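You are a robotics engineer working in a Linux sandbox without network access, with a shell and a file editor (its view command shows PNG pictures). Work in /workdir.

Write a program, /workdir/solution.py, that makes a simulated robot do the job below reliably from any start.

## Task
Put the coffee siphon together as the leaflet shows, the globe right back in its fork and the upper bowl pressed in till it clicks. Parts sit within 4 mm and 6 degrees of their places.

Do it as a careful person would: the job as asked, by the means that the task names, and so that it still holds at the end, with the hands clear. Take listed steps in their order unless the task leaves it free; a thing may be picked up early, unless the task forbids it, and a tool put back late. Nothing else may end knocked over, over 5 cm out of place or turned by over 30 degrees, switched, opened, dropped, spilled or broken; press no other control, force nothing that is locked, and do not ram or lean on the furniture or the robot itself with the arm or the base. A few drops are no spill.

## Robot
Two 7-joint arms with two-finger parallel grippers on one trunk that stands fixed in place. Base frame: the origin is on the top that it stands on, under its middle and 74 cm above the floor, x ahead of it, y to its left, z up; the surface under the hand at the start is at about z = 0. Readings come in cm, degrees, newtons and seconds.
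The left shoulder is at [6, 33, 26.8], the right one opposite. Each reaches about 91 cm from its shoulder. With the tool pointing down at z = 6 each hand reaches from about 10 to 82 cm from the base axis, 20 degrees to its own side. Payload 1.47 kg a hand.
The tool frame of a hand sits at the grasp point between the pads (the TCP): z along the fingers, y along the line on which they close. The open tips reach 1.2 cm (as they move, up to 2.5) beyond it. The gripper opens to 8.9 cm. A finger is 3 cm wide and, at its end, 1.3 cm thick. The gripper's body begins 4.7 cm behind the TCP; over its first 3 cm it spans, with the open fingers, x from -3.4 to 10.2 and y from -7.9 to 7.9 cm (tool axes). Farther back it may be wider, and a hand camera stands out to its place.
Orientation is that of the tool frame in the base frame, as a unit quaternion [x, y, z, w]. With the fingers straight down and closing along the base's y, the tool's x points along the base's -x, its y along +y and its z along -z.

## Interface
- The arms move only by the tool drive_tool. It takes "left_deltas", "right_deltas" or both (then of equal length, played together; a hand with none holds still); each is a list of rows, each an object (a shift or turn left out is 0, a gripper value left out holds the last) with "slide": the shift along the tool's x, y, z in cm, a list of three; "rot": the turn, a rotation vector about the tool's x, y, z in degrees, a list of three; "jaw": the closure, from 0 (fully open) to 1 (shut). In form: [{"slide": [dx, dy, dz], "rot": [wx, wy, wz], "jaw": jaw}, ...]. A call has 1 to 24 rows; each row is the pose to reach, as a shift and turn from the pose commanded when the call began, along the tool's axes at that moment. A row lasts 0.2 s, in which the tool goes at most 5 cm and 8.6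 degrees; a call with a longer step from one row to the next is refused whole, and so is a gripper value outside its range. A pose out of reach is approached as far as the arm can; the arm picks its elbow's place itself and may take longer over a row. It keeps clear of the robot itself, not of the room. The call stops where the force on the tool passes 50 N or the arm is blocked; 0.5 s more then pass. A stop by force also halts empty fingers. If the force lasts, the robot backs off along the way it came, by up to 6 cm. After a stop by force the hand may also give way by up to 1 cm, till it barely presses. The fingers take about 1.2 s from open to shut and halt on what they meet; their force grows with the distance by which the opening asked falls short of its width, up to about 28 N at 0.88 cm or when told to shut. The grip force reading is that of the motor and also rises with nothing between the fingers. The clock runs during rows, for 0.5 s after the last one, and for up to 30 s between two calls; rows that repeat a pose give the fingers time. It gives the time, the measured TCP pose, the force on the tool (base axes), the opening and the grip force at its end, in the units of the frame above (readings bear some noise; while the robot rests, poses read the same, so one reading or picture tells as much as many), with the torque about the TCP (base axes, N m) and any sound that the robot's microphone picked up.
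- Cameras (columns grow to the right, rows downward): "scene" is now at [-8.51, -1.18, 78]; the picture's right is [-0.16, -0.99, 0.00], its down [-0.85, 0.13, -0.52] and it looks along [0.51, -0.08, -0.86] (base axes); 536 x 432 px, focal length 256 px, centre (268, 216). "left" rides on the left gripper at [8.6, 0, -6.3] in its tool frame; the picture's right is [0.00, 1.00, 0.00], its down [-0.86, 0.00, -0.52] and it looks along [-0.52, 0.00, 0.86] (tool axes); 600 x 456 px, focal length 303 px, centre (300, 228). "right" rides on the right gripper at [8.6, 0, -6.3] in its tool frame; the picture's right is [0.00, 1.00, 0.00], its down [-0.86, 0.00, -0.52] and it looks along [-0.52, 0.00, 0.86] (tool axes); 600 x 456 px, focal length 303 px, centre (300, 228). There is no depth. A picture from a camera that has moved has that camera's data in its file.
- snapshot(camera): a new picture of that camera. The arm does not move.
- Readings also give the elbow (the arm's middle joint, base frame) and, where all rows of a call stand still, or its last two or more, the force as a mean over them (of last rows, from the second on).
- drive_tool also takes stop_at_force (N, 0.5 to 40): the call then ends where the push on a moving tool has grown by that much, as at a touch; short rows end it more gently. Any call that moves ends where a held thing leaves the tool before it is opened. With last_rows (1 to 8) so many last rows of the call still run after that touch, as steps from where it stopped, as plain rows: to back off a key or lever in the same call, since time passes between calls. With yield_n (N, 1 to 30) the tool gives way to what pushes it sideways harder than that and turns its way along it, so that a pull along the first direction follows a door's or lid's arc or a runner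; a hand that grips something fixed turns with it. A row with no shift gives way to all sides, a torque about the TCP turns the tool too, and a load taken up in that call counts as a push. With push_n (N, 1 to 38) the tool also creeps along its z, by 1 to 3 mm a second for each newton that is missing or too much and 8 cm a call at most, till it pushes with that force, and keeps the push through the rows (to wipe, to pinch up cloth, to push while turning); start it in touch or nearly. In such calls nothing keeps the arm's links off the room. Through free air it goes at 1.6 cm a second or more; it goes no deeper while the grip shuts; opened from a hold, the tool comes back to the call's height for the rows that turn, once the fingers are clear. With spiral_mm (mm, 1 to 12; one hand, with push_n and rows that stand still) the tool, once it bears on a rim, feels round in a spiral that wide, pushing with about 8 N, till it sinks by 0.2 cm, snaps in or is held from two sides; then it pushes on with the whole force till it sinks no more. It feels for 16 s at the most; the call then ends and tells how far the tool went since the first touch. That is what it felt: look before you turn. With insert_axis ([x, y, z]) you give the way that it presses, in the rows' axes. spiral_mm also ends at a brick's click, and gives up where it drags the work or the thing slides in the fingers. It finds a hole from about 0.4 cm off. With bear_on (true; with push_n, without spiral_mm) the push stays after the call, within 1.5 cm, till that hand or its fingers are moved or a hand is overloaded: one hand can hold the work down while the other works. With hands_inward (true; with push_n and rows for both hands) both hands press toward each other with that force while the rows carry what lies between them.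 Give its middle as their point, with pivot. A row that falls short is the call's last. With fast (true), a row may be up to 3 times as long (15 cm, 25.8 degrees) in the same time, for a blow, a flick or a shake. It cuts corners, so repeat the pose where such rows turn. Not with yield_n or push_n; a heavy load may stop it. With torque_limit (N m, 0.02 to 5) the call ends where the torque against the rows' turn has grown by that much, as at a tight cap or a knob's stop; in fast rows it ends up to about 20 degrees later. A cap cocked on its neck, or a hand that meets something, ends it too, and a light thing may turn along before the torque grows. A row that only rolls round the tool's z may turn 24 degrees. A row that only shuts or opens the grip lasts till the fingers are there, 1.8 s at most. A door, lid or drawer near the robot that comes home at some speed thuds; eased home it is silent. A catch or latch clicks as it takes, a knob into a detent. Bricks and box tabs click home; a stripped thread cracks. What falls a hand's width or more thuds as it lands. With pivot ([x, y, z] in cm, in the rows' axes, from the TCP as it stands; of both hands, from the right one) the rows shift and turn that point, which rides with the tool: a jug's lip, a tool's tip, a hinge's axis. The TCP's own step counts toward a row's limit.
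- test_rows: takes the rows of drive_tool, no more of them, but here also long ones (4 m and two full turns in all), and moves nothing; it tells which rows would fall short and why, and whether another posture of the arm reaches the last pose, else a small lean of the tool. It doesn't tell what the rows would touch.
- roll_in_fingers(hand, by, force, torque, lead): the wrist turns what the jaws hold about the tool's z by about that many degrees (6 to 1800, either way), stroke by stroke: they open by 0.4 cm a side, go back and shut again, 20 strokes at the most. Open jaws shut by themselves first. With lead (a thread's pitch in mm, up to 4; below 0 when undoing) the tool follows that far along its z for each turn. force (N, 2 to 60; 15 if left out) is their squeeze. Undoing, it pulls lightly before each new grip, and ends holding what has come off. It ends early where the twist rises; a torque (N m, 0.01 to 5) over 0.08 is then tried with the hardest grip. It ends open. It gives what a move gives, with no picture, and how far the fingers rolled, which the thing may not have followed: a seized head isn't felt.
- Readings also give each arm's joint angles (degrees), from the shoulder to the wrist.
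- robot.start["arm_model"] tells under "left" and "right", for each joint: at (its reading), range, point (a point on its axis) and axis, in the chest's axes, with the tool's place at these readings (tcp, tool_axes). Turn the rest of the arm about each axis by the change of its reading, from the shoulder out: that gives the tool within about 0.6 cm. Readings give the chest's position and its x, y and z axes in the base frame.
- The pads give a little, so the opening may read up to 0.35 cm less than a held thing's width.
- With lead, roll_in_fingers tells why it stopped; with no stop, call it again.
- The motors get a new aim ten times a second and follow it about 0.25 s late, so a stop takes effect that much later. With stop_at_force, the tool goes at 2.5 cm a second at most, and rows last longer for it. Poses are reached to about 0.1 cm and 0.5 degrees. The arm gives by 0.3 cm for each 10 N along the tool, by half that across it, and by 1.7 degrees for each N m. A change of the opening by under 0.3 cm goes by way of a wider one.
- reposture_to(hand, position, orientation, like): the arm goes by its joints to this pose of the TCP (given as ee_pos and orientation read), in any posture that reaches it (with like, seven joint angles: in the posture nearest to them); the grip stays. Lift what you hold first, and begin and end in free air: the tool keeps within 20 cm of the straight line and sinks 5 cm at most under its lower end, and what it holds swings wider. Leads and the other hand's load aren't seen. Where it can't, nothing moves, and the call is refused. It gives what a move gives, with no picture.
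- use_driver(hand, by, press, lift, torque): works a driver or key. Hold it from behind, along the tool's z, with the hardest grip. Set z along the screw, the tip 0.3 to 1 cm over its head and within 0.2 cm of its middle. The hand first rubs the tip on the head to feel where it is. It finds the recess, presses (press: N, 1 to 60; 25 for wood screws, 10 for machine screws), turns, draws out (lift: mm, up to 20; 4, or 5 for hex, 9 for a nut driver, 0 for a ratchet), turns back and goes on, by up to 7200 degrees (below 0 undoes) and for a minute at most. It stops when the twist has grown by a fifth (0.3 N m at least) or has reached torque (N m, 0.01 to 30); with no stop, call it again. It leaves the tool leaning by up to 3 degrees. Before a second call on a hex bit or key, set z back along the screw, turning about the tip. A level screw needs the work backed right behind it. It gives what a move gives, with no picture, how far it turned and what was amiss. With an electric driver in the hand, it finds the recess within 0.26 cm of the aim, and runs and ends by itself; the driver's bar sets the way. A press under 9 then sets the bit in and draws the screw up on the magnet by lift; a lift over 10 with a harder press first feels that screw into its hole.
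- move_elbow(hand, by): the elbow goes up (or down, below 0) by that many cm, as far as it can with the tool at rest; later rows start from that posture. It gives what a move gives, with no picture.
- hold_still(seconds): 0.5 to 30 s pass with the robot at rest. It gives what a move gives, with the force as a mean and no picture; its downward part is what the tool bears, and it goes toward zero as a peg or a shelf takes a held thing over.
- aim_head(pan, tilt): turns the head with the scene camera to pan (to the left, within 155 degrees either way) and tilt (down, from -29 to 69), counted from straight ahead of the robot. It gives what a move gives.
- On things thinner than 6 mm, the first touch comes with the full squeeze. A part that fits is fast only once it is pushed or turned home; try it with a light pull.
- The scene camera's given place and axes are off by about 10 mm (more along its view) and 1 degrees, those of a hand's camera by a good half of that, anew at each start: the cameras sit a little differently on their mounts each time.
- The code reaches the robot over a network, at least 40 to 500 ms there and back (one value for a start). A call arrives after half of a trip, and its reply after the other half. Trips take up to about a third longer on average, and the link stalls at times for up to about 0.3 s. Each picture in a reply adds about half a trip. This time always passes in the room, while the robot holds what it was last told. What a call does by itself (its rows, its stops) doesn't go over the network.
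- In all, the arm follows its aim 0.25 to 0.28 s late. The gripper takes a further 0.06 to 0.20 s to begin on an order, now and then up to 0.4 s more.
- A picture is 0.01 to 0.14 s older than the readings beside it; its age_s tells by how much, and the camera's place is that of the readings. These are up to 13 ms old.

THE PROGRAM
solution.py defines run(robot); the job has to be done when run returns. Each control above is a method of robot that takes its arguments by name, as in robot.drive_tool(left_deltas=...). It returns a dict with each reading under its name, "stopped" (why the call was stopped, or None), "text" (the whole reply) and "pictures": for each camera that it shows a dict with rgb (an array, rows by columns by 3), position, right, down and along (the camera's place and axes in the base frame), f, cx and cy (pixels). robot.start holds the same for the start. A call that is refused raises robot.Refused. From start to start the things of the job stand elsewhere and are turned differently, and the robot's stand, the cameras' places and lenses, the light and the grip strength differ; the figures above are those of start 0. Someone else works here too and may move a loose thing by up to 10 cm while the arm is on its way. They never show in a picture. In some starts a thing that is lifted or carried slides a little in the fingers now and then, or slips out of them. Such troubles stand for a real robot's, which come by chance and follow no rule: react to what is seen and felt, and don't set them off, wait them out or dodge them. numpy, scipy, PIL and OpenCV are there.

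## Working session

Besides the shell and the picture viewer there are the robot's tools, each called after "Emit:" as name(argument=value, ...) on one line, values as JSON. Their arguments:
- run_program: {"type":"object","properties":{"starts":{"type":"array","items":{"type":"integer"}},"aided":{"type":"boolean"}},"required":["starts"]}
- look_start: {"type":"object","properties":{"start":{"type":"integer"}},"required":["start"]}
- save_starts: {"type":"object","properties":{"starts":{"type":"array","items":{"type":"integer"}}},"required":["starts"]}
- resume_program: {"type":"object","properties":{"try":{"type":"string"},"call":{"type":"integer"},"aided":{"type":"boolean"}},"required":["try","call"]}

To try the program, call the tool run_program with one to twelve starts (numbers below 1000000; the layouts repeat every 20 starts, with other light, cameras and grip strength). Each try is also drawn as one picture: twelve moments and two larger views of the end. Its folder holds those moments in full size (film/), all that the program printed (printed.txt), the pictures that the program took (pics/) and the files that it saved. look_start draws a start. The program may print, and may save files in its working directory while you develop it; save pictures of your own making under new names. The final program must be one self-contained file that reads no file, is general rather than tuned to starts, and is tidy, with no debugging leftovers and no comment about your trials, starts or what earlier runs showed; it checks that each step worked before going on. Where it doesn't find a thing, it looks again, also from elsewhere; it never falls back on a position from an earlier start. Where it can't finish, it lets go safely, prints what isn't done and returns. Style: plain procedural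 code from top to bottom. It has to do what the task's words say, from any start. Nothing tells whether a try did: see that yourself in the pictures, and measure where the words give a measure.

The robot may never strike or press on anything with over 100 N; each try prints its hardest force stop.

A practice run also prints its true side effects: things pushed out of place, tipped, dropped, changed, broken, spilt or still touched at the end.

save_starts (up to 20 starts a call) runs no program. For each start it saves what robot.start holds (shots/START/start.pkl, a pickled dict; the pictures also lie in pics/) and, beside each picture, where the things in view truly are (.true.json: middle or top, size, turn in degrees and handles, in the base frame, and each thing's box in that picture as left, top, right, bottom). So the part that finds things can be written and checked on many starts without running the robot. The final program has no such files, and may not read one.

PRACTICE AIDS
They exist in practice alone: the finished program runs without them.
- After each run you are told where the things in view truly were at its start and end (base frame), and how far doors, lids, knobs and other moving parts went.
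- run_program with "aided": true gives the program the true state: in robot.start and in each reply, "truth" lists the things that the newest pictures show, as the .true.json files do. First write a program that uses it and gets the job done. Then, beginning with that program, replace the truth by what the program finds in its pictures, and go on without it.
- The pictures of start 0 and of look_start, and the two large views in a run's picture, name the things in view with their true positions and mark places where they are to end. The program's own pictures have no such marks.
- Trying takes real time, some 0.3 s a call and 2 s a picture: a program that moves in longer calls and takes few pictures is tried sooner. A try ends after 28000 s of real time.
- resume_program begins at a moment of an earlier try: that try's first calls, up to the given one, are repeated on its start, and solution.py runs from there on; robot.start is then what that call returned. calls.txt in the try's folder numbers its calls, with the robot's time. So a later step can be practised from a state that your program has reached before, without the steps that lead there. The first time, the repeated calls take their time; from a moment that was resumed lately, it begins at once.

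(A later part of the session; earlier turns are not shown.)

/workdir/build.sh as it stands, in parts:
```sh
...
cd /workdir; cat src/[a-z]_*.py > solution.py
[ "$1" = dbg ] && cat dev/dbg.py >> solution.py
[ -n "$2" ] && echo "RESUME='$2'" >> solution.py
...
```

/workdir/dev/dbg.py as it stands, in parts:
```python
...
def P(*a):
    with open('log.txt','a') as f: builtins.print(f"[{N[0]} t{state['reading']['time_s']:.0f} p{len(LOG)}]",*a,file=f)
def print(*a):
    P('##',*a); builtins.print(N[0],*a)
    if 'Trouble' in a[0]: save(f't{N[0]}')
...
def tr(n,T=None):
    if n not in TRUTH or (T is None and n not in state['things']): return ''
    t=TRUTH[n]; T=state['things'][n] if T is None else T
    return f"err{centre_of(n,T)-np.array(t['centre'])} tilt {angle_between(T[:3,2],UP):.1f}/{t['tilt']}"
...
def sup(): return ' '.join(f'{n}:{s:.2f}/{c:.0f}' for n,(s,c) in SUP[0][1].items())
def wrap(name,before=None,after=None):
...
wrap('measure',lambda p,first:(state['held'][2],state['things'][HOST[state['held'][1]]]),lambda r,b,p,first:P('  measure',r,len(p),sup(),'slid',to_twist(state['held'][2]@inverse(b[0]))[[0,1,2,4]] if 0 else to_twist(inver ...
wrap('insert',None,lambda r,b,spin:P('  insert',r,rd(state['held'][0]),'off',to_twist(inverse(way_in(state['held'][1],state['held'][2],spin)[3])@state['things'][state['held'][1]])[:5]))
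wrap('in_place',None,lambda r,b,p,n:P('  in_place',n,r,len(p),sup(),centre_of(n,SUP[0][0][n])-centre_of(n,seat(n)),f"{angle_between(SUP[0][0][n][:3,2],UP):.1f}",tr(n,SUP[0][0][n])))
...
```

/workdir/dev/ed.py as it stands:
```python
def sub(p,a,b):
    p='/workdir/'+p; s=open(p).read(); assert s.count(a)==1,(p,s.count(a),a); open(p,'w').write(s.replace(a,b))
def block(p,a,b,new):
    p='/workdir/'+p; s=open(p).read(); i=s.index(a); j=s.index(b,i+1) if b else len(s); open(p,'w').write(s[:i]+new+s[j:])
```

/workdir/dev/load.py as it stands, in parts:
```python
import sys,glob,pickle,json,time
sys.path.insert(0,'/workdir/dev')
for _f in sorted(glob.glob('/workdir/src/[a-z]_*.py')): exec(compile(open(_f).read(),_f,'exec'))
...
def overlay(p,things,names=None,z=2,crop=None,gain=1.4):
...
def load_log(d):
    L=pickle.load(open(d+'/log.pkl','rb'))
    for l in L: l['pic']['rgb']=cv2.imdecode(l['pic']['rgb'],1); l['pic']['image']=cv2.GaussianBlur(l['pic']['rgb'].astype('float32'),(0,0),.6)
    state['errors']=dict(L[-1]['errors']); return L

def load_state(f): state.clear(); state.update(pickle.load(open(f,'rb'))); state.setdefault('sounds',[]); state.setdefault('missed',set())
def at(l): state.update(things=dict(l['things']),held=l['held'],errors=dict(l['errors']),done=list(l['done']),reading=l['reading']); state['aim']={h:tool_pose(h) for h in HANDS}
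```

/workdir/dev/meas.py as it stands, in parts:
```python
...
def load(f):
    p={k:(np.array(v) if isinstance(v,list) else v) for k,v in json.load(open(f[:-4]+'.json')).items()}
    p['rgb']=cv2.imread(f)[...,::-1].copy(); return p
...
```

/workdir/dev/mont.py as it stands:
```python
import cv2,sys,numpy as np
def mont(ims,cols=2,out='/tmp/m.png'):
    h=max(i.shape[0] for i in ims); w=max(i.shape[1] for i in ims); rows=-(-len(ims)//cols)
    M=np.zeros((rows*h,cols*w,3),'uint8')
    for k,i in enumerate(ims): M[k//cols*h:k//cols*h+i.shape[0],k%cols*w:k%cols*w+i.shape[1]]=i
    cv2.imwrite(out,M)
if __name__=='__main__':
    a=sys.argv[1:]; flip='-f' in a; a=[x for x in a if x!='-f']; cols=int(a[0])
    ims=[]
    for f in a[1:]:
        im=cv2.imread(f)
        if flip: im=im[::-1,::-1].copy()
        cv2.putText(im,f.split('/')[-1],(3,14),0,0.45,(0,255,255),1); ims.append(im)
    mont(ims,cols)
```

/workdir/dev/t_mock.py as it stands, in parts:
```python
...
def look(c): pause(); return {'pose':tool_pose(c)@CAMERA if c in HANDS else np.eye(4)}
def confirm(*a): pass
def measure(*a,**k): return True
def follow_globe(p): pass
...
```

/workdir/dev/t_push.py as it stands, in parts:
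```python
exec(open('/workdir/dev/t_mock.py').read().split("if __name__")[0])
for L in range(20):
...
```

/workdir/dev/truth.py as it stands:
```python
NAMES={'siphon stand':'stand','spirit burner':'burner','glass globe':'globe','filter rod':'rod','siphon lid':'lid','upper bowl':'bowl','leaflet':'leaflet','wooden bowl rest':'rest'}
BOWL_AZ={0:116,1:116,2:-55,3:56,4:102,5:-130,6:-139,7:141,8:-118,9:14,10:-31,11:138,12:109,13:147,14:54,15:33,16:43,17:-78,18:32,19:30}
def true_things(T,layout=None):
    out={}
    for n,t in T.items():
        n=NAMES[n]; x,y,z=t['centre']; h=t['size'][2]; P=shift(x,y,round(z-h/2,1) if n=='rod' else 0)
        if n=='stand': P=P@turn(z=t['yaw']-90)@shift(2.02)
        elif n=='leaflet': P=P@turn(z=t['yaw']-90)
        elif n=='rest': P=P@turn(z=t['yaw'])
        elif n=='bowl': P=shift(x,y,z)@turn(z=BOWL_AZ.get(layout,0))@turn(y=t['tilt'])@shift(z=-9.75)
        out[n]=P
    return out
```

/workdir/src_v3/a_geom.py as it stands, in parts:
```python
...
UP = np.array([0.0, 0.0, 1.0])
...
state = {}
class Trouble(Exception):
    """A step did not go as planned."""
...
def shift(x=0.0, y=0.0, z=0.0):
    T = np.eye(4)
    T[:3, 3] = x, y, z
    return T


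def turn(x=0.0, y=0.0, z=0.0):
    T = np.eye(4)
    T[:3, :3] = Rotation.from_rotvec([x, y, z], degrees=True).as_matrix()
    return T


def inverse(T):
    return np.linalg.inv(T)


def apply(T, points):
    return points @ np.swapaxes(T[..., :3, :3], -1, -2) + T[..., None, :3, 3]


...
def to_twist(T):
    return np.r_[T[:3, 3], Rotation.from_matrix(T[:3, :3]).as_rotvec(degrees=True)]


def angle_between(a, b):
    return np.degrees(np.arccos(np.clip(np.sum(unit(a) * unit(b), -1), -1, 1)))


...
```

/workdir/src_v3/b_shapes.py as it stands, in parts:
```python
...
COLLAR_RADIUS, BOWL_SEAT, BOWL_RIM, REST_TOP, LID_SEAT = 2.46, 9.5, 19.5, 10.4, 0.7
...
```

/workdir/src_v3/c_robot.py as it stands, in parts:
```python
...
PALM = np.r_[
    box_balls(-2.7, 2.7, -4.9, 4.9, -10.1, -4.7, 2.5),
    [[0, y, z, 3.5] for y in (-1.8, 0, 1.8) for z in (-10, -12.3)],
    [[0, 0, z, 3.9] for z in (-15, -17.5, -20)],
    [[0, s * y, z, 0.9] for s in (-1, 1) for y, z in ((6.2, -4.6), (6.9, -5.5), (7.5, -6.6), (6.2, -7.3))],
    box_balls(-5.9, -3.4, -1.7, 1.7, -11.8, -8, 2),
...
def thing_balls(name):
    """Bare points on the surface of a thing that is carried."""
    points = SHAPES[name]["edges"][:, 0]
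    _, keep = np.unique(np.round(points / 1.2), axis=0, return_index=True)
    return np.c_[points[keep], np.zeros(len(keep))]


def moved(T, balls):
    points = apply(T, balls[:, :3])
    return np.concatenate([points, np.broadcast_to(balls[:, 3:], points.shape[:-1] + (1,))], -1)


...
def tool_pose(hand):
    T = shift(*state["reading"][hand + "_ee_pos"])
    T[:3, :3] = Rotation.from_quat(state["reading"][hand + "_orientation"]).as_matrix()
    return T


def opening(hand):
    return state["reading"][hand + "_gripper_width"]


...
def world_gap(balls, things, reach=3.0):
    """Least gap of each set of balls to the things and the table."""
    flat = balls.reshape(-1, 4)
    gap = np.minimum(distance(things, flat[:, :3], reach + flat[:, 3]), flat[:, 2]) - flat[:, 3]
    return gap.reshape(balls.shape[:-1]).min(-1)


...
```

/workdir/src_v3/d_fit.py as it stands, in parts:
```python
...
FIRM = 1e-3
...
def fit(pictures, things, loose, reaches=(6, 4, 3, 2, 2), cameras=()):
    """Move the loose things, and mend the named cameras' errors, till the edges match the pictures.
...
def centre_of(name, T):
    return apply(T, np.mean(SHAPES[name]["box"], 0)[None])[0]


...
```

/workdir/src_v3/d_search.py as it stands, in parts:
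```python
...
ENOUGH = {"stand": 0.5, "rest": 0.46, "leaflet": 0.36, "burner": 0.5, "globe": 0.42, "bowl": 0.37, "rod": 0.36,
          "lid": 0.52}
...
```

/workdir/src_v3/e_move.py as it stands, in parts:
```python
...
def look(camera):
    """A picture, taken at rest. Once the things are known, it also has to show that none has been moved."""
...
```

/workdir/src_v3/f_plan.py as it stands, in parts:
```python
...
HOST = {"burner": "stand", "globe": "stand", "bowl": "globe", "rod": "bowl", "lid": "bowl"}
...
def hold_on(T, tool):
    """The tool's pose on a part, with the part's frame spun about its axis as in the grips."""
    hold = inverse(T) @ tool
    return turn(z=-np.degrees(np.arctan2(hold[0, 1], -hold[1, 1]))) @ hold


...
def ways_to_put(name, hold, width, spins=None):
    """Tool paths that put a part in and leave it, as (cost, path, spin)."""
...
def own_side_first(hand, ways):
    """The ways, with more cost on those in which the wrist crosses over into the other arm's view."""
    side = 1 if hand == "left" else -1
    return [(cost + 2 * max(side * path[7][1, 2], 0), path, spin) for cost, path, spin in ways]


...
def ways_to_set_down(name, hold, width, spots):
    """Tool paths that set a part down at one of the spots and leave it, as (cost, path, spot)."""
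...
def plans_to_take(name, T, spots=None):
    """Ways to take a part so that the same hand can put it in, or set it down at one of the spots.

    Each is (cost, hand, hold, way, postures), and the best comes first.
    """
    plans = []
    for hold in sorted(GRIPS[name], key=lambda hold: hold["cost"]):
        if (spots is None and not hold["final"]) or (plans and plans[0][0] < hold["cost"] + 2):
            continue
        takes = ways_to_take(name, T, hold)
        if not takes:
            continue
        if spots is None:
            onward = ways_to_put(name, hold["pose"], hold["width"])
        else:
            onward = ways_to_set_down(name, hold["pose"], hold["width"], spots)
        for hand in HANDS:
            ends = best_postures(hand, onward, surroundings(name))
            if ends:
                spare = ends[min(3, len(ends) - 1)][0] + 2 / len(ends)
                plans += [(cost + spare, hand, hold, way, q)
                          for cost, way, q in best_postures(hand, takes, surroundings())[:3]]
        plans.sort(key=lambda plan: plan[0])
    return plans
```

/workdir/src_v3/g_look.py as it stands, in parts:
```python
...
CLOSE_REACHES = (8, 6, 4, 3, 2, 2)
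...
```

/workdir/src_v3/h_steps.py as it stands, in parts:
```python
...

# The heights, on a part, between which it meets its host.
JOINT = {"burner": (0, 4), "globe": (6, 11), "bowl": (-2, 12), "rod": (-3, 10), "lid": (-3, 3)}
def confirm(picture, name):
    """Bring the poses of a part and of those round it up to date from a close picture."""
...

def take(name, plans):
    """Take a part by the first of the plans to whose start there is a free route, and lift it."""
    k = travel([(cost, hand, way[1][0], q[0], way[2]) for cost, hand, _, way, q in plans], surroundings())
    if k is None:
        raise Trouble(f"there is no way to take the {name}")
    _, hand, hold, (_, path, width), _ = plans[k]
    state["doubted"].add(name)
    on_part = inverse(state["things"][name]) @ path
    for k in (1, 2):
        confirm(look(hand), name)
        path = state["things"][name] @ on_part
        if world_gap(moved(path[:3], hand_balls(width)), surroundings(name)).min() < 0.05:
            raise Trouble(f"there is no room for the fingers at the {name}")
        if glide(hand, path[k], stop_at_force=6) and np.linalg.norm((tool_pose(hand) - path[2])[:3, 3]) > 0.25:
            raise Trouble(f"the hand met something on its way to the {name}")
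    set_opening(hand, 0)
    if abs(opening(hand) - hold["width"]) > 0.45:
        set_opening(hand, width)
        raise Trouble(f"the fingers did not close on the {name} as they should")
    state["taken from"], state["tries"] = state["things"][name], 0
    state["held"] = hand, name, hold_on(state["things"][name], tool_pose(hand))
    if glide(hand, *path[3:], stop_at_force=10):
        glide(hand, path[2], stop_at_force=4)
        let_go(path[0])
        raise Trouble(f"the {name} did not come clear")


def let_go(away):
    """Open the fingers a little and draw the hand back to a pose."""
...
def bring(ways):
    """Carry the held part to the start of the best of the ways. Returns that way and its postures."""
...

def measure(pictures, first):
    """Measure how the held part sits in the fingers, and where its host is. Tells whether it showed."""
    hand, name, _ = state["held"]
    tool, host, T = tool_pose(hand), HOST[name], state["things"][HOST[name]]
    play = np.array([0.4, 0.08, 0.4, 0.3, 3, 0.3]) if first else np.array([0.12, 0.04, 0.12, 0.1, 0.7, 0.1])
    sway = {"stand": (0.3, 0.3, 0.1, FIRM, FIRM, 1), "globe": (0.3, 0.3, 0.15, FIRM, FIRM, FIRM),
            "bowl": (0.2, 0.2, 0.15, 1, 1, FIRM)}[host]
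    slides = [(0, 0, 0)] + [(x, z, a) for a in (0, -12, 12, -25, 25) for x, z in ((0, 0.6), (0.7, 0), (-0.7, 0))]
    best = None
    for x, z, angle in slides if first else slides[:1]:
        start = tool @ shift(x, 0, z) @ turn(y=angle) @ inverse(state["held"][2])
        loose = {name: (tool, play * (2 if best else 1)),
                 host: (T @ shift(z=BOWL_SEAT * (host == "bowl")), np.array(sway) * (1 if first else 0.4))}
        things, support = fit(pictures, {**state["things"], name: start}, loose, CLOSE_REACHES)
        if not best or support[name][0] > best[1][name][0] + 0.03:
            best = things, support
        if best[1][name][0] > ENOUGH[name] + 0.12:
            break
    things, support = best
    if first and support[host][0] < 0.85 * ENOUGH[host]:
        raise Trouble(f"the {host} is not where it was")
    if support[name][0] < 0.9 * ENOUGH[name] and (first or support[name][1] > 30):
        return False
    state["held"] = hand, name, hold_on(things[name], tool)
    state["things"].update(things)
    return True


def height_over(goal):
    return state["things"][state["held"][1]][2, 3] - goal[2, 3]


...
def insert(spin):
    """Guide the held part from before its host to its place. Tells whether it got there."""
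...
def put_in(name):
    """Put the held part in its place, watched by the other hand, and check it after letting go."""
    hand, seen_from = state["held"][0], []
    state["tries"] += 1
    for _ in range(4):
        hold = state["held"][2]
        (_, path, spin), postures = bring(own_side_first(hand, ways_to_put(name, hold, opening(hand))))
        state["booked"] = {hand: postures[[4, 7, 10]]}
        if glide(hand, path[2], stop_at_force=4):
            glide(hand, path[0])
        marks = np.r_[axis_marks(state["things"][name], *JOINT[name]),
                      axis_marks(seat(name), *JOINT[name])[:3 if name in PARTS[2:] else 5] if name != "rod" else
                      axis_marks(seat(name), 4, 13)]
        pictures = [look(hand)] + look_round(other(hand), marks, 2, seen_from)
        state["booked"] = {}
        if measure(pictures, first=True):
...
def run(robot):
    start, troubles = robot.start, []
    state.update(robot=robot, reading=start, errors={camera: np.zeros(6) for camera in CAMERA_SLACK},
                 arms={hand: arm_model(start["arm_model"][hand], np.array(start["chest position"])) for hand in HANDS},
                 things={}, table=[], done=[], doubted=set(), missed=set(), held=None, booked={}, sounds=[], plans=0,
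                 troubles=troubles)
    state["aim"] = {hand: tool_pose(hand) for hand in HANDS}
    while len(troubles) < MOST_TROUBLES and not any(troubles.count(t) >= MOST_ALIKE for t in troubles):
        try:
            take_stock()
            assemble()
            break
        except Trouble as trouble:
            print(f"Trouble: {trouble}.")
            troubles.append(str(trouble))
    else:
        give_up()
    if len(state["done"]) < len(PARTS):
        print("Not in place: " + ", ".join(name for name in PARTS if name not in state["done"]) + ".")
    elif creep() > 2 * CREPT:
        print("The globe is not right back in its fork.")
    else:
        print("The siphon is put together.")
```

View /tmp/o.png

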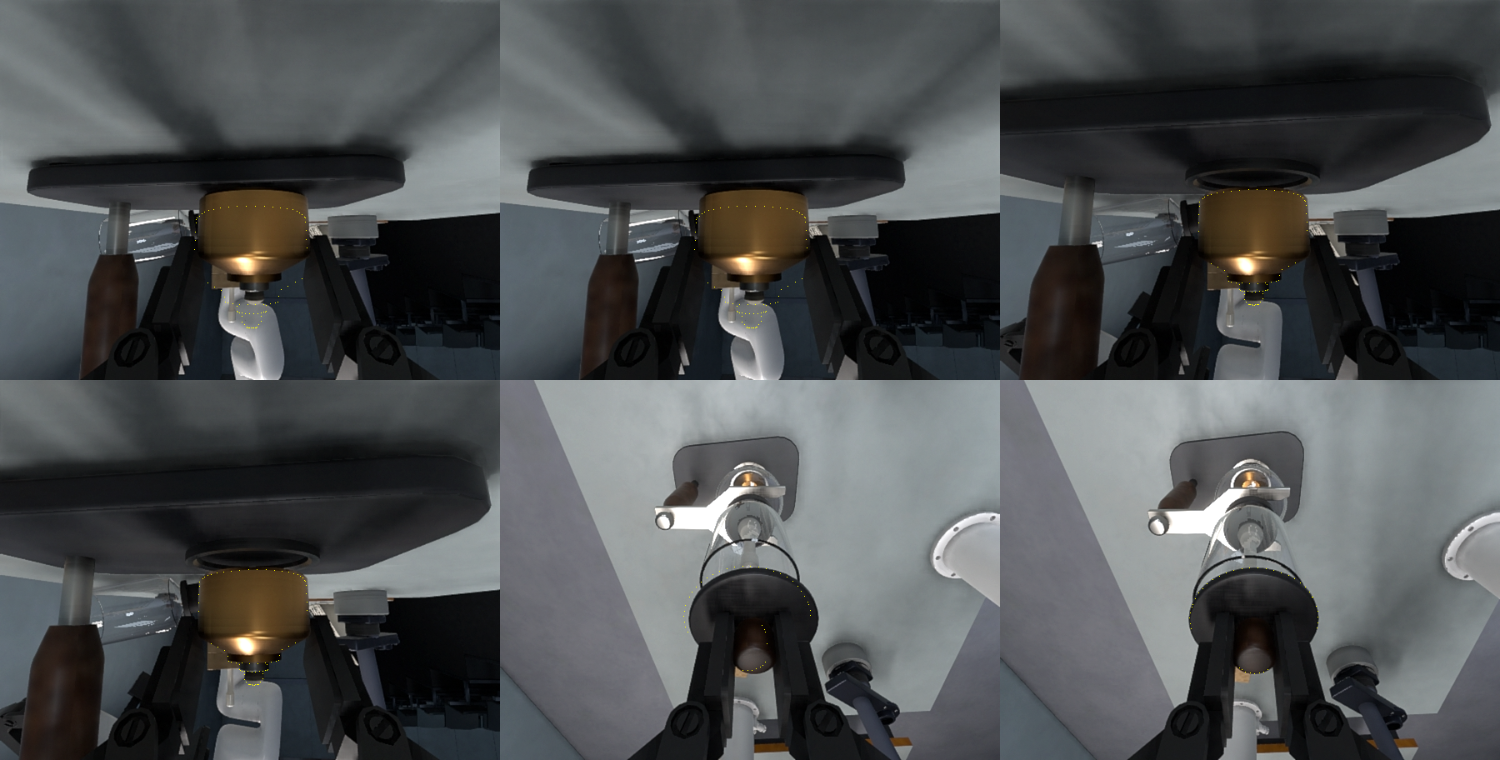

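```bash
cd /workdir; cat > /tmp/e.py <<'E'
import sys; sys.path.insert(0,'/workdir/dev')
from ed import *
block('src/h_steps.py','def measure(pictures, first):','def height_over','''def measure(pictures, first):
    """Measure how the held part sits in the fingers, and where its host is. Tells whether it showed."""
    hand, name, _ = state["held"]
    host, T = HOST[name], state["things"][HOST[name]]
    sway = {"stand": (0.3, 0.3, 0.1, FIRM, FIRM, 1), "globe": (0.3, 0.3, 0.15, FIRM, FIRM, FIRM),
            "bowl": (0.2, 0.2, 0.15, 1, 1, FIRM)}[host]
    loose = {name: (tool_pose(hand), PLAY * (1 if first else 0.3)),
             host: (T @ shift(z=BOWL_SEAT * (host == "bowl")), np.array(sway) * (1 if first else 0.4))}
    start = as_held(pictures) if first else state["things"][name]
    things, support = fit(pictures, {**state["things"], name: start}, loose, CLOSE_REACHES)
    if first and support[host][0] < 0.85 * ENOUGH[host]:
        raise Trouble(f"the {host} is not where it was")
    if support[name][0] < ENOUGH[name] + 0.07 * (1 if first else -0.5) and (first or support[name][1] > 30):
        return False
    state["held"] = hand, name, hold_on(things[name], tool_pose(hand))
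    state["things"].update(things)
    return True


''')
sub('src/h_steps.py','def take(name, plans):','''def as_held(pictures):
    """The pose of the held part: the known one, unless the pictures clearly show that it has slid in the fingers."""
    hand, name, hold = state["held"]
    tool, best, least = tool_pose(hand), state["things"][name], ENOUGH[name] + 0.12
    for k, (angle, (x, z)) in enumerate(SLIDES):
        start = tool @ shift(x, 0, z) @ turn(y=angle) @ inverse(hold)
        things, support = fit(pictures, {**state["things"], name: start}, {name: (tool, 2 * PLAY)}, (12, 8, 5, 3, 2))
        share, sought = support[name]
        if share > least and sought > 25:
            best = things[name]
        if sought > 25:
            least = max(least, share + (0.02 if k else 0.08))
        if least > ENOUGH[name] + 0.3:
            break
    return best


def has_slid():
    """Look whether the held part has slid in the fingers, and if it has, note how it sits now."""
    hand, name, _ = state["held"]
    T, points = as_held([look(hand)]), thing_balls(name)[:, :3]
    if np.linalg.norm(apply(T, points) - apply(state["things"][name], points), axis=1).mean() < 0.45:
        return False
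    print(f"The {name} has slid in the fingers.")
    state["held"], state["things"][name] = (hand, name, hold_on(T, tool_pose(hand))), T
    return True


def take(name, plans):''')
sub('src/h_steps.py','''# The heights, on a part,''','''# How far a part may sit off its known pose along and about the tool's axes; and the turns and shifts of a slide.
PLAY = np.array([0.4, 0.12, 0.4, 0.3, 3, 0.3])
SLIDES = list(product(sorted(range(-96, 97, 12), key=abs), ((0, 0), (0, 0.8), (0.8, 0.3), (-0.8, 0.3))))

# The heights, on a part,''')
E
python3 /tmp/e.py; cat > /tmp/v.py <<'E'
exec(open('/workdir/dev/load.py').read())
import collections
R=collections.defaultdict(list)
for d in sorted(glob.glob('runs/024_*'))[int(sys.argv[1])::2]:
    L=load_log(d); last=None
    for k,l in enumerate(L):
        if l['held'] and l['pic']['camera']==l['held'][0]:
            at(l); h,n,hold=l['held']; tool=tool_pose(h); t=time.time()
            T=as_held([l['pic']]); pts=thing_balls(n)[:,:3]
            m=np.linalg.norm(apply(T, pts) - apply(state["things"][n], pts), axis=1).mean(); t=time.time()-t
            if m>.3 or t>1.5 or (d[-2:]=='80' and n=='bowl'): print(d[-2:],k,n,f'moved {m:.2f} t {t:.1f} err',centre_of(n,T)-l['truth'][n]['centre'],f"tilt {angle_between(T[:3,2],UP):.0f}/{l['truth'][n]['tilt']}",flush=True)
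    del L
E
export OMP_NUM_THREADS=1 OPENBLAS_NUM_THREADS=1; python3 /tmp/v.py 0 > /tmp/a.txt & python3 /tmp/v.py 1; wait; cat /tmp/a.txt
```

```text
70 33 globe moved 0.32 t 0.0 err [-0.21  0.09  0.12] tilt 2/1
72 43 bowl moved 0.43 t 0.0 err [-0.01 -0.08 -0.16] tilt 2/4
72 58 rod moved 0.15 t 2.6 err [-0.03  0.11 -0.12] tilt 1/0
72 73 lid moved 0.62 t 0.0 err [ 0.05 -0.06  0.02] tilt 1/2
74 72 rod moved 0.30 t 0.0 err [-0.3   0.06  0.25] tilt 1/1
76 13 burner moved 0.40 t 0.0 err [-0.1  -0.    0.09] tilt 3/4
78 58 rod moved 0.11 t 2.5 err [-0.02 -0.01 -0.08] tilt 0/0
80 28 globe moved 0.45 t 0.0 err [-0.04  0.16  0.04] tilt 1/1
80 51 bowl moved 6.39 t 2.3 err [ 9.35 -6.93  2.41] tilt 97/63
80 58 bowl moved 6.17 t 3.3 err [ 8.59 -6.4   2.5 ] tilt 97/63
80 63 bowl moved 6.49 t 2.8 err [ 9.76 -7.4   1.03] tilt 94/75
80 67 bowl moved 6.53 t 1.9 err [ 9.82 -7.43  1.1 ] tilt 94/75
80 74 bowl moved 5.65 t 2.1 err [ 6.98 -5.07  2.22] tilt 85/34
80 82 bowl moved 0.99 t 3.0 err [ 0.42 -0.22  0.14] tilt 11/21
80 88 bowl moved 0.13 t 3.2 err [ 1.12 -0.96  0.64] tilt 1/21
80 95 bowl moved 0.84 t 0.4 err [ 0.02  0.05 -0.16] tilt 8/7
80 100 bowl moved 0.14 t 0.1 err [ 0.09 -0.08 -0.04] tilt 1/2
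80 117 rod moved 0.38 t 0.0 err [-0.02 -0.1   0.18] tilt 2/2
69 84 rod moved 0.00 t 2.6 err [-0.04 -0.02  0.03] tilt 0/0
69 89 rod moved 0.00 t 1.9 err [-0.05  0.03  0.04] tilt 0/0
71 65 bowl moved 0.40 t 0.0 err [-0.05 -0.15 -0.02] tilt 3/1
71 70 bowl moved 0.34 t 0.0 err [-0.05 -0.09 -0.01] tilt 3/1
71 85 rod moved 0.35 t 0.0 err [ 0.07 -0.21  0.06] tilt 0/1
73 66 rod moved 0.18 t 2.1 err [ 0.07 -0.12  0.1 ] tilt 1/1
75 87 rod moved 0.13 t 1.7 err [ 0.06 -0.05  0.07] tilt 1/0
75 92 rod moved 0.46 t 0.0 err [-0.12 -0.53  0.13] tilt 4/0
77 59 rod moved 9.96 t 1.8 err [ 0.61 -7.34  7.74] tilt 95/0
77 64 rod moved 0.12 t 2.2 err [ 0.01  0.03 -0.18] tilt 0/1
79 42 burner moved 0.86 t 0.1 err [ 0.02 -0.02 -0.06] tilt 2/4
79 45 burner moved 0.86 t 0.1 err [ 0.02 -0.02  0.04] tilt 2/4
79 63 globe moved 0.34 t 0.0 err [-0.15 -0.08  0.09] tilt 1/0
79 79 bowl moved 0.35 t 0.0 err [-0.22  0.01  0.01] tilt 2/3
79 109 lid moved 0.39 t 0.0 err [-0.01 -0.11  0.08] tilt 1/1
```

```bash
cd /workdir; cat > /tmp/v.py <<'E'
exec(open('/workdir/dev/load.py').read())
ims=[]
for s,ks in ((80,(51,63,74,88)),(77,(59,))):
    L=load_log(f'runs/024_start{s}')
    for k in ks:
        l=L[k]; at(l); h,n,hold=l['held']; tool=tool_pose(h); res=[]
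        for angle,(x,z) in SLIDES:
            start = tool @ shift(x, 0, z) @ turn(y=angle) @ inverse(hold)
            th,su = fit([l['pic']], {**state["things"], n: start}, {n: (tool, 2 * PLAY)}, (12, 8, 5, 3, 2))
            res.append((su[n][0],su[n][1],angle,x,z,np.linalg.norm(centre_of(n,th[n])-l['truth'][n]['centre']),th))
        res.sort(key=lambda r:-r[0]); print(s,k,n)
        near=min(res,key=lambda r:r[5])
        for r in res[:4]+[near]: print('   ',np.array(r[:6]), to_twist(inverse(hold)@inverse(r[6][n])@tool))
        ims+=[cv2.resize(overlay(l['pic'],r[6],[n],z=1,gain=1.2),(375,285)) for r in (res[0],near)]
ims+=[ims[0]*0]*2
cv2.imwrite('/tmp/o.png',np.vstack([np.hstack(ims[i:i+4]) for i in (0,4,8)]))
E
python3 /tmp/v.py
```

```text
80 51 bowl
    [ 0.65 69.51 96.    0.8   0.3  11.47] [  0.61  -0.03  -0.32   0.01 -94.86   0.  ]
    [ 0.65 72.36 96.    0.    0.8  11.04] [  1.04  -0.05   0.09  -0.03 -97.26  -0.06]
    [ 0.65 60.37 96.    0.    0.   11.88] [  0.26  -0.01  -0.33  -0.03 -97.2   -0.05]
    [ 0.61 66.05 60.    0.    0.   10.88] [ -0.18   0.02  -0.14   0.01 -60.66   0.05]
    [  0.41 109.26 -60.     0.     0.8    0.82] [-0.53  0.06 -0.1   0.02 60.32 -0.02]
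80 63 bowl
    [ 0.71 35.5  96.   -0.8   0.3  11.75] [  0.47   0.15   1.3   -0.02 -97.06  -0.02]
    [ 0.66 36.   96.    0.    0.   12.29] [ -0.08  -0.1    0.44   0.01 -93.64  -0.01]
    [ 0.64 70.65 84.    0.    0.8  11.25] [  0.77   0.03   0.15   0.04 -83.54   0.06]
    [ 0.63 59.85 84.    0.    0.   12.  ] [  0.03   0.     0.09  -0.04 -84.2   -0.05]
    [  0.46 122.56 -60.     0.     0.8    0.28] [-0.87 -0.07 -0.88  0.03 61.53 -0.02]
80 74 bowl
    [ 0.56 94.25 84.    0.8   0.3   8.9 ] [  0.44   0.17  -0.67  -0.01 -85.25   0.08]
    [  0.53 111.68 -12.     0.     0.8    1.43] [-0.39 -0.03 -0.82 -0.07 12.96  0.21]
    [ 0.53 94.22 72.    0.8   0.3   8.34] [  0.04   0.18  -0.72   0.01 -70.73   0.16]
    [ 0.52 84.02 96.    0.8   0.3   9.07] [  0.96   0.09  -0.38   0.07 -97.74   0.14]
    [  0.48 120.37 -36.     0.8    0.3    1.01] [-0.93  0.12 -0.17 -0.05 33.    0.06]
80 88 bowl
    [ 0.59 88.41 84.    0.    0.    8.66] [  0.24  -0.04   0.02  -0.01 -86.7   -0.06]
    [ 0.58 78.94 96.    0.8   0.3   9.07] [  0.37   0.02  -0.63   0.03 -93.38   0.1 ]
    [  0.57 116.35 -12.     0.8    0.3    0.65] [-1.05  0.03 -0.05 -0.07 11.46  0.09]
    [  0.56 110.25   0.     0.     0.     1.61] [-0.08 -0.01  0.04  0.05 -0.75 -0.11]
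    [  0.57 116.35 -12.     0.8    0.3    0.65] [-1.05  0.03 -0.05 -0.07 11.46  0.09]
77 59 rod
    [  0.54   9.   -96.     0.     0.8    9.8 ] [-0.99 -0.03  0.26  0.01 95.21  0.  ]
    [ 0.54 68.67 96.    0.    0.   10.69] [  0.09  -0.    -0.1   -0.08 -94.95   0.09]
    [  0.52  13.   -48.     0.8    0.3    4.35] [-1.04 -0.03  0.45  0.03 44.85  0.01]
    [  0.5   11.86 -36.    -0.8    0.3    5.66] [ 0.81 -0.01 -0.67  0.02 37.98  0.01]
    [ 0.45 64.25  0.    0.    0.    0.28] [-0.23 -0.02  0.21  0.01  1.37 -0.  ]
```

View /tmp/o.png

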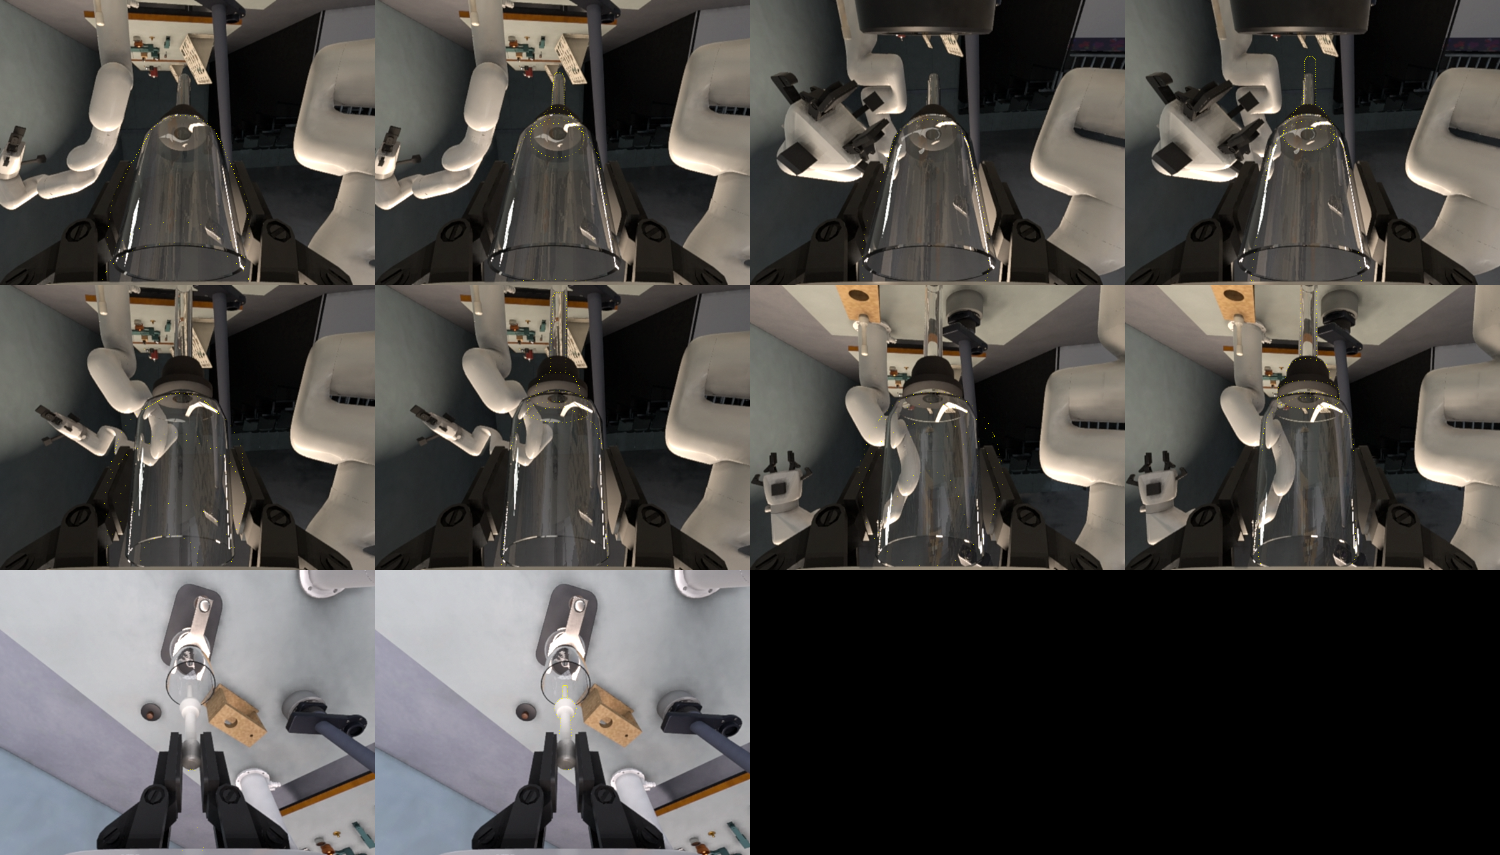

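```bash
cd /workdir; cat > /tmp/v.py <<'E'
exec(open('/workdir/dev/load.py').read())
for s,kss in ((80,((51,53,55),(58,60,62),(67,69,71),(74,76,78),(88,90,92),(95,97,99))),(77,((59,61,63),)),(69,((84,86,88),))):
    L=load_log(f'runs/024_start{s}')
    for ks in kss:
        l=L[ks[-1]]; at(l); h,n,hold=l['held']; tool=tool_pose(h); res=[]; pics=[L[k]['pic'] for k in ks]; t=time.time()
        for angle,(x,z) in SLIDES:
            start = tool @ shift(x, 0, z) @ turn(y=angle) @ inverse(hold)
            th,su = fit(pics, {**state["things"], n: start}, {n: (tool, 2 * PLAY)}, (12, 8, 5, 3, 2))
            res.append((su[n][0],su[n][1],angle,x,z,np.linalg.norm(centre_of(n,th[n])-l['truth'][n]['centre']),th))
        res.sort(key=lambda r:-r[0]); print(s,ks,[p['camera'] for p in pics],n,round(time.time()-t))
        far=next(r for r in res if r[5]>1.5)
        for r in res[:2]+[far]: print('   ',np.array(r[:6]), to_twist(inverse(hold)@inverse(r[6][n])@tool))
E
python3 /tmp/v.py
```

```text
80 (51, 53, 55) ['right', 'left', 'left'] bowl 5
    [  0.65 305.81 -60.     0.     0.8    0.21] [-1.44 -0.03 -0.44 -0.24 62.24  0.23]
    [  0.46 262.37  72.     0.8    0.3   11.01] [  0.25   0.07  -1.02  -0.02 -72.45  -0.01]
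    [  0.46 262.37  72.     0.8    0.3   11.01] [  0.25   0.07  -1.02  -0.02 -72.45  -0.01]
80 (58, 60, 62) ['right', 'left', 'left'] bowl 5
    [  0.68 398.25 -60.     0.     0.8    0.16] [-1.4  -0.02 -0.37 -0.19 62.69  0.15]
    [  0.45 363.21 -60.     0.     0.     1.22] [-0.13 -0.14  0.01 -0.08 62.27  0.09]
    [  0.42 286.5   48.     0.8    0.3   10.13] [ -0.29   0.1   -0.73   0.01 -48.52   0.15]
80 (67, 69, 71) ['right', 'left', 'left'] bowl 4
    [  0.51 281.47 -48.     0.8    0.3    0.1 ] [-1.09  0.02 -0.22  0.06 44.39 -0.1 ]
    [  0.47 121.21  96.    -0.8    0.3   11.  ] [  0.34  -0.1    0.58   0.01 -92.31  -0.  ]
    [  0.47 121.21  96.    -0.8    0.3   11.  ] [  0.34  -0.1    0.58   0.01 -92.31  -0.  ]
80 (74, 76, 78) ['right', 'left', 'left'] bowl 5
    [  0.45 117.56  96.    -0.8    0.3   10.18] [ -0.16  -0.12   1.01  -0.   -95.11  -0.02]
    [  0.42 291.76 -36.     0.8    0.3    1.06] [-0.89  0.11 -0.31 -0.15 33.71  0.25]
    [  0.45 117.56  96.    -0.8    0.3   10.18] [ -0.16  -0.12   1.01  -0.   -95.11  -0.02]
80 (88, 90, 92) ['right', 'left', 'left'] bowl 6
    [  0.48 246.79  84.     0.8    0.3    8.7 ] [ -0.     0.23  -0.62  -0.06 -83.57   0.07]
    [  0.47 289.14 -12.     0.8    0.3    0.46] [-1.11  0.   -0.12  0.09 13.42 -0.13]
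    [  0.48 246.79  84.     0.8    0.3    8.7 ] [ -0.     0.23  -0.62  -0.06 -83.57   0.07]
80 (95, 97, 99) ['right', 'left', 'left'] bowl 5
    [  0.6  268.53   0.     0.     0.8    0.06] [-0.54  0.1  -0.32  0.07  4.7  -0.09]
    [  0.56 264.7    0.     0.8    0.3    0.24] [-0.52  0.09 -0.19  0.    3.66 -0.02]
    [  0.45 223.22  24.    -0.8    0.3    2.23] [  1.11  -0.01   0.09  -0.02 -24.45   0.04]
77 (59, 61, 63) ['right', 'left', 'left'] rod 4
    [  0.51 229.18   0.     0.     0.     0.05] [ 0.03 -0.03 -0.03 -0.21  0.05 -0.  ]
    [  0.51 230.18   0.     0.     0.8    0.07] [ 0.08 -0.02 -0.07 -0.13 -0.19  0.  ]
    [  0.28 201.61  72.     0.     0.     8.6 ] [ -0.37   0.03   0.12  -0.15 -70.62   0.1 ]
69 (84, 86, 88) ['right', 'left', 'left'] rod 4
    [  0.44 227.38   0.    -0.8    0.3    0.13] [ 0.05 -0.05 -0.03 -0.12  0.13  0.  ]
    [  0.44 226.56   0.     0.     0.8    0.13] [ 0.05 -0.04 -0.04 -0.11  0.15 -0.  ]
    [  0.31 138.14  96.     0.     0.    10.95] [  0.01   0.02  -0.29   0.09 -96.65  -0.1 ]
```

```bash
cd /workdir; cat > /tmp/v.py <<'E'
exec(open('/workdir/dev/load.py').read())
SLIDES = list(product(sorted(range(-96, 97, 12), key=abs), ((0, 0), (0, 1), (1, 0.5), (-1, 0.5), (0, 1.8))))
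for s,kss in ((80,((51,53,55),(58,60,62),(67,69,71),(74,76,78),(88,90,92),(95,97,99))),(77,((59,61,63),)),(69,((84,86,88),))):
    L=load_log(f'runs/024_start{s}')
    for ks in kss:
        l=L[ks[-1]]; at(l); h,n,hold=l['held']; tool=tool_pose(h); res=[]; pics=[L[k]['pic'] for k in ks]; t=time.time()
        for angle,(x,z) in SLIDES:
            start = tool @ shift(x, 0, z) @ turn(y=angle) @ inverse(hold)
            if world_gap(moved(tool[None],PALM),{n:start})[0]<-0.5: continue
            th,su = fit(pics, {**state["things"], n: start}, {n: (tool, PLAY*[4,1,4,1,4,1])}, (16,12, 8, 6,4, 3, 2))
            res.append((su[n][0],su[n][1],angle,x,z,np.linalg.norm(centre_of(n,th[n])-l['truth'][n]['centre']),th))
        res.sort(key=lambda r:-r[0]); print(s,ks,len(res),n,round(time.time()-t))
        far=next(r for r in res if r[5]>1.5)
        for r in res[:2]+[far]: print('   ',np.array(r[:6]), to_twist(inverse(hold)@inverse(r[6][n])@tool))
E
python3 /tmp/v.py
```

```text
80 (51, 53, 55) 66 bowl 7
    [  0.64 307.3  -60.     0.     1.     0.18] [-1.42 -0.   -0.4  -0.06 62.47  0.05]
    [  0.64 306.38 -60.     0.     0.     0.21] [-1.44 -0.01 -0.43 -0.08 62.31  0.08]
    [  0.4  308.44  72.     0.     1.8    9.22] [  2.     0.02  -0.73   0.01 -71.54   0.04]
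80 (58, 60, 62) 66 bowl 7
    [  0.68 401.2  -60.     0.     1.8    0.17] [-1.41 -0.   -0.37 -0.08 62.71  0.07]
    [  0.68 400.71 -60.     0.     1.     0.17] [-1.41 -0.   -0.37 -0.08 62.71  0.07]
    [  0.41 288.36  48.     0.     0.     9.68] [  0.35  -0.03  -0.38  -0.01 -49.63  -0.06]
80 (67, 69, 71) 62 bowl 6
    [  0.52 282.94 -36.     0.     1.     0.11] [-1.09 -0.01 -0.23  0.01 44.36 -0.01]
    [  0.52 282.95 -36.     0.     1.8    0.1 ] [-1.09 -0.01 -0.24  0.02 44.36 -0.02]
    [  0.49 218.03  60.     0.     0.     9.2 ] [  0.28   0.04  -0.36  -0.   -61.03   0.01]
80 (74, 76, 78) 60 bowl 5
    [  0.51 296.52 -24.     0.     1.8    0.07] [-1.74  0.1  -0.79 -0.09 29.64  0.09]
    [  0.45 272.64 -24.     1.     0.5    0.6 ] [-1.27  0.1  -0.73 -0.03 23.67  0.03]
    [  0.41 224.6  -12.     0.     0.     2.1 ] [-0.5   0.05  0.14 -0.03 16.88  0.05]
80 (88, 90, 92) 68 bowl 7
    [  0.61 295.92 -12.     1.     0.5    0.11] [-1.84  0.1  -0.04 -0.03 20.35  0.  ]
    [  0.45 285.5    0.     1.     0.5    0.8 ] [-0.92  0.01 -0.2  -0.01  7.76  0.01]
    [  0.44 279.22  84.    -1.     0.5    8.16] [  0.57  -0.01   1.    -0.02 -83.54  -0.07]
80 (95, 97, 99) 77 bowl 7
    [  0.64 268.75 -12.     1.     0.5    0.07] [-0.69  0.09 -0.19 -0.02  6.24  0.01]
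    [  0.64 267.19   0.     0.     1.     0.07] [-0.69  0.08 -0.19 -0.03  6.2   0.  ]
    [  0.42 223.31  24.     0.     1.     1.73] [  1.    -0.01  -0.61  -0.02 -23.14   0.04]
77 (59, 61, 63) 85 rod 7
    [  0.51 229.16 -12.     1.     0.5    0.05] [ 0.05 -0.01 -0.05 -0.08 -0.05  0.01]
    [  0.51 229.24   0.     0.     1.     0.07] [ 0.09 -0.   -0.06 -0.05 -0.22  0.  ]
    [  0.28 159.15  96.    -1.     0.5    9.53] [  0.76   0.04   0.8   -0.04 -94.76   0.04]
69 (84, 86, 88) 85 rod 6
    [  0.44 226.44   0.     0.     1.     0.12] [ 0.04 -0.03 -0.03 -0.03  0.2  -0.  ]
    [  0.44 226.67   0.     0.     0.     0.12] [ 0.04 -0.03 -0.03 -0.04  0.18 -0.  ]
    [  0.33 139.64  96.     0.     0.    10.96] [  0.16   0.03  -0.17  -0.   -98.98   0.01]
```

```bash
cd /workdir; cat > /tmp/e.py <<'E'
import sys; sys.path.insert(0,'/workdir/dev')
from ed import *
block('src/h_steps.py','def as_held(pictures):','def take(name, plans):','''def as_held(pictures, most, least):
    """The held part's pose: the known one, or one that shows better than least after a slide of up to most degrees."""
    hand, name, hold = state["held"]
    tool, best = tool_pose(hand), state["things"][name]
    for angle, (x, z) in product(sorted(range(-most, most + 1, 12), key=abs), SLIDES):
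        start = tool @ shift(x, 0, z) @ turn(y=angle) @ inverse(hold)
        if world_gap(moved(tool[None], PALM), {name: start})[0] < -0.5:
            continue
        things, support = fit(pictures, {**state["things"], name: start}, {name: (tool, PLAY * [4, 1, 4, 1, 4, 1])},
                              (16, 12, *CLOSE_REACHES[:-1]))
        share, sought = support[name]
        if share > least and sought > 25:
            best, least = things[name], share + 0.03
            if share > ENOUGH[name] + 0.2:
                break
    return best


def has_slid():
    """Look with the holding hand's camera whether the part has slid a little, and if so, note how it sits now."""
    hand, name, _ = state["held"]
    T, points = as_held([look(hand)], 12, ENOUGH[name] + 0.25), thing_balls(name)[:, :3]
    if np.linalg.norm(apply(T, points) - apply(state["things"][name], points), axis=1).mean() < 0.5:
        return False
    state["held"], state["things"][name] = (hand, name, hold_on(T, tool_pose(hand))), T
    return True


''')
sub('src/h_steps.py','''; and the turns and shifts of a slide.''','''; and its likely slides along x and z.''')
block('src/h_steps.py','SLIDES = ','\n\n','SLIDES = ((0, 0), (0, 1), (1, 0.5), (-1, 0.5), (0, 1.8))')
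sub('src/h_steps.py','as_held(pictures) if first','as_held(pictures, 96, ENOUGH[name]) if first')
sub('src/h_steps.py','''ENOUGH[name] + 0.07 * (1 if first else -0.5) and''','''ENOUGH[name] * (1 if first else 0.9) and''')
sub('src/h_steps.py','''        raise Trouble(f"the {name} did not come clear")
''','''        raise Trouble(f"the {name} did not come clear")
    state["failed"].pop()
    has_slid()
''')
sub('src/h_steps.py','''    state["doubted"].add(name)
    on_part =''','''    state["doubted"].add(name)
    state["failed"].append((name, hand, hold["width"]))
    on_part =''')
sub('src/f_plan.py','''+ 2 / len(ends)
''','''+ 2 / len(ends)
                spare += state["failed"].count((name, hand, hold["width"]))
''')
sub('src/h_steps.py','''                 troubles=troubles)''','''                 failed=[], troubles=troubles)''')
sub('src/h_steps.py','''    hand, name, hold = state["held"]
    (_, path, _), _ = bring(ways_to_set_down(name, hold, opening(hand), spots))
''','''    hand, name, _ = state["held"]
    for _ in range(2):
        (_, path, _), _ = bring(ways_to_set_down(name, state["held"][2], opening(hand), spots))
        if not has_slid():
            break
''')
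sub('src/h_steps.py','''    for _ in range(4):
        hold = state["held"][2]
        (_, path, spin), postures = bring(own_side_first(hand, ways_to_put(name, hold, opening(hand))))
''','''    for attempt in range(5):
        hold = state["held"][2]
        (_, path, spin), postures = bring(own_side_first(hand, ways_to_put(name, hold, opening(hand))))
        if attempt < 3 and has_slid():
            continue
''')
sub('dev/load.py',"state.setdefault('missed',set())","state.setdefault('missed',set()); state.setdefault('failed',[])")
sub('dev/dbg.py',"state.setdefault('missed',set())","state.setdefault('missed',set()); state.setdefault('failed',[])")
sub('dev/dbg.py',"wrap('insert'","wrap('has_slid',lambda:state['held'][2],lambda r,b:r and P('  SLID',sup(),to_twist(inverse(b)@state['held'][2])[[0,1,2,4]],tr(state['held'][1])))\nwrap('insert'")
sub('dev/t_mock.py',"def confirm(*a): pass","def confirm(*a): pass\ndef has_slid(): return False")
E
python3 /tmp/e.py; cat > /tmp/v.py <<'E'
exec(open('/workdir/dev/load.py').read())
for d in sorted(glob.glob('runs/024_*'))[int(sys.argv[1])::2]:
    L=load_log(d); last=None
    for k,l in enumerate(L):
        if l['held'] and l['pic']['camera']==l['held'][0]:
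            at(l); h,n,hold=l['held']; tool=tool_pose(h); t=time.time()
            T=as_held([l['pic']],12,ENOUGH[n]+.25); pts=thing_balls(n)[:,:3]
            m=np.linalg.norm(apply(T, pts) - apply(state["things"][n], pts), axis=1).mean(); t=time.time()-t
            if m>.45 or t>1.5 or (d[-2:]=='80' and n=='bowl'): print(d[-2:],k,n,f'moved {m:.2f} t {t:.1f} err',centre_of(n,T)-l['truth'][n]['centre'],f"tilt {angle_between(T[:3,2],UP):.0f}/{l['truth'][n]['tilt']}",flush=True)
    del L
E
export OMP_NUM_THREADS=1 OPENBLAS_NUM_THREADS=1; python3 /tmp/v.py 0 > /tmp/a.txt & python3 /tmp/v.py 1; wait; cat /tmp/a.txt
```

```text
72 43 bowl moved 0.46 t 0.1 err [ 0.02 -0.09 -0.16] tilt 2/4
72 73 lid moved 0.63 t 0.0 err [ 0.05 -0.07  0.03] tilt 1/2
74 72 rod moved 1.02 t 0.0 err [ 0.12 -0.04 -0.65] tilt 6/1
80 28 globe moved 0.51 t 0.1 err [-0.02  0.1  -0.03] tilt 1/1
80 51 bowl moved 0.00 t 0.8 err [ 4.58 -3.35 -2.75] tilt 0/63
80 58 bowl moved 0.00 t 0.7 err [ 4.58 -3.36 -2.76] tilt 0/63
80 63 bowl moved 0.00 t 1.1 err [ 4.55 -3.41 -4.12] tilt 0/75
80 67 bowl moved 0.00 t 1.1 err [ 4.56 -3.38 -4.11] tilt 0/75
80 74 bowl moved 0.00 t 0.8 err [ 2.53 -1.95  0.21] tilt 0/34
80 82 bowl moved 0.00 t 0.8 err [ 1.06 -0.82  0.67] tilt 0/21
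80 88 bowl moved 0.00 t 0.8 err [ 1.02 -0.86  0.72] tilt 0/21
80 95 bowl moved 0.83 t 0.2 err [ 0.02  0.04 -0.16] tilt 8/7
80 100 bowl moved 0.15 t 0.1 err [ 0.09 -0.07 -0.06] tilt 1/2
71 65 bowl moved 0.55 t 0.1 err [-0.01 -0.14 -0.  ] tilt 5/1
71 70 bowl moved 0.46 t 0.1 err [-0.07 -0.13 -0.01] tilt 4/1
73 51 bowl moved 0.75 t 0.3 err [ 0.16 -0.23  0.7 ] tilt 3/1
79 42 burner moved 0.89 t 0.0 err [ 0.05 -0.03 -0.09] tilt 0/4
79 45 burner moved 0.89 t 0.0 err [ 0.05 -0.03  0.01] tilt 0/4
```

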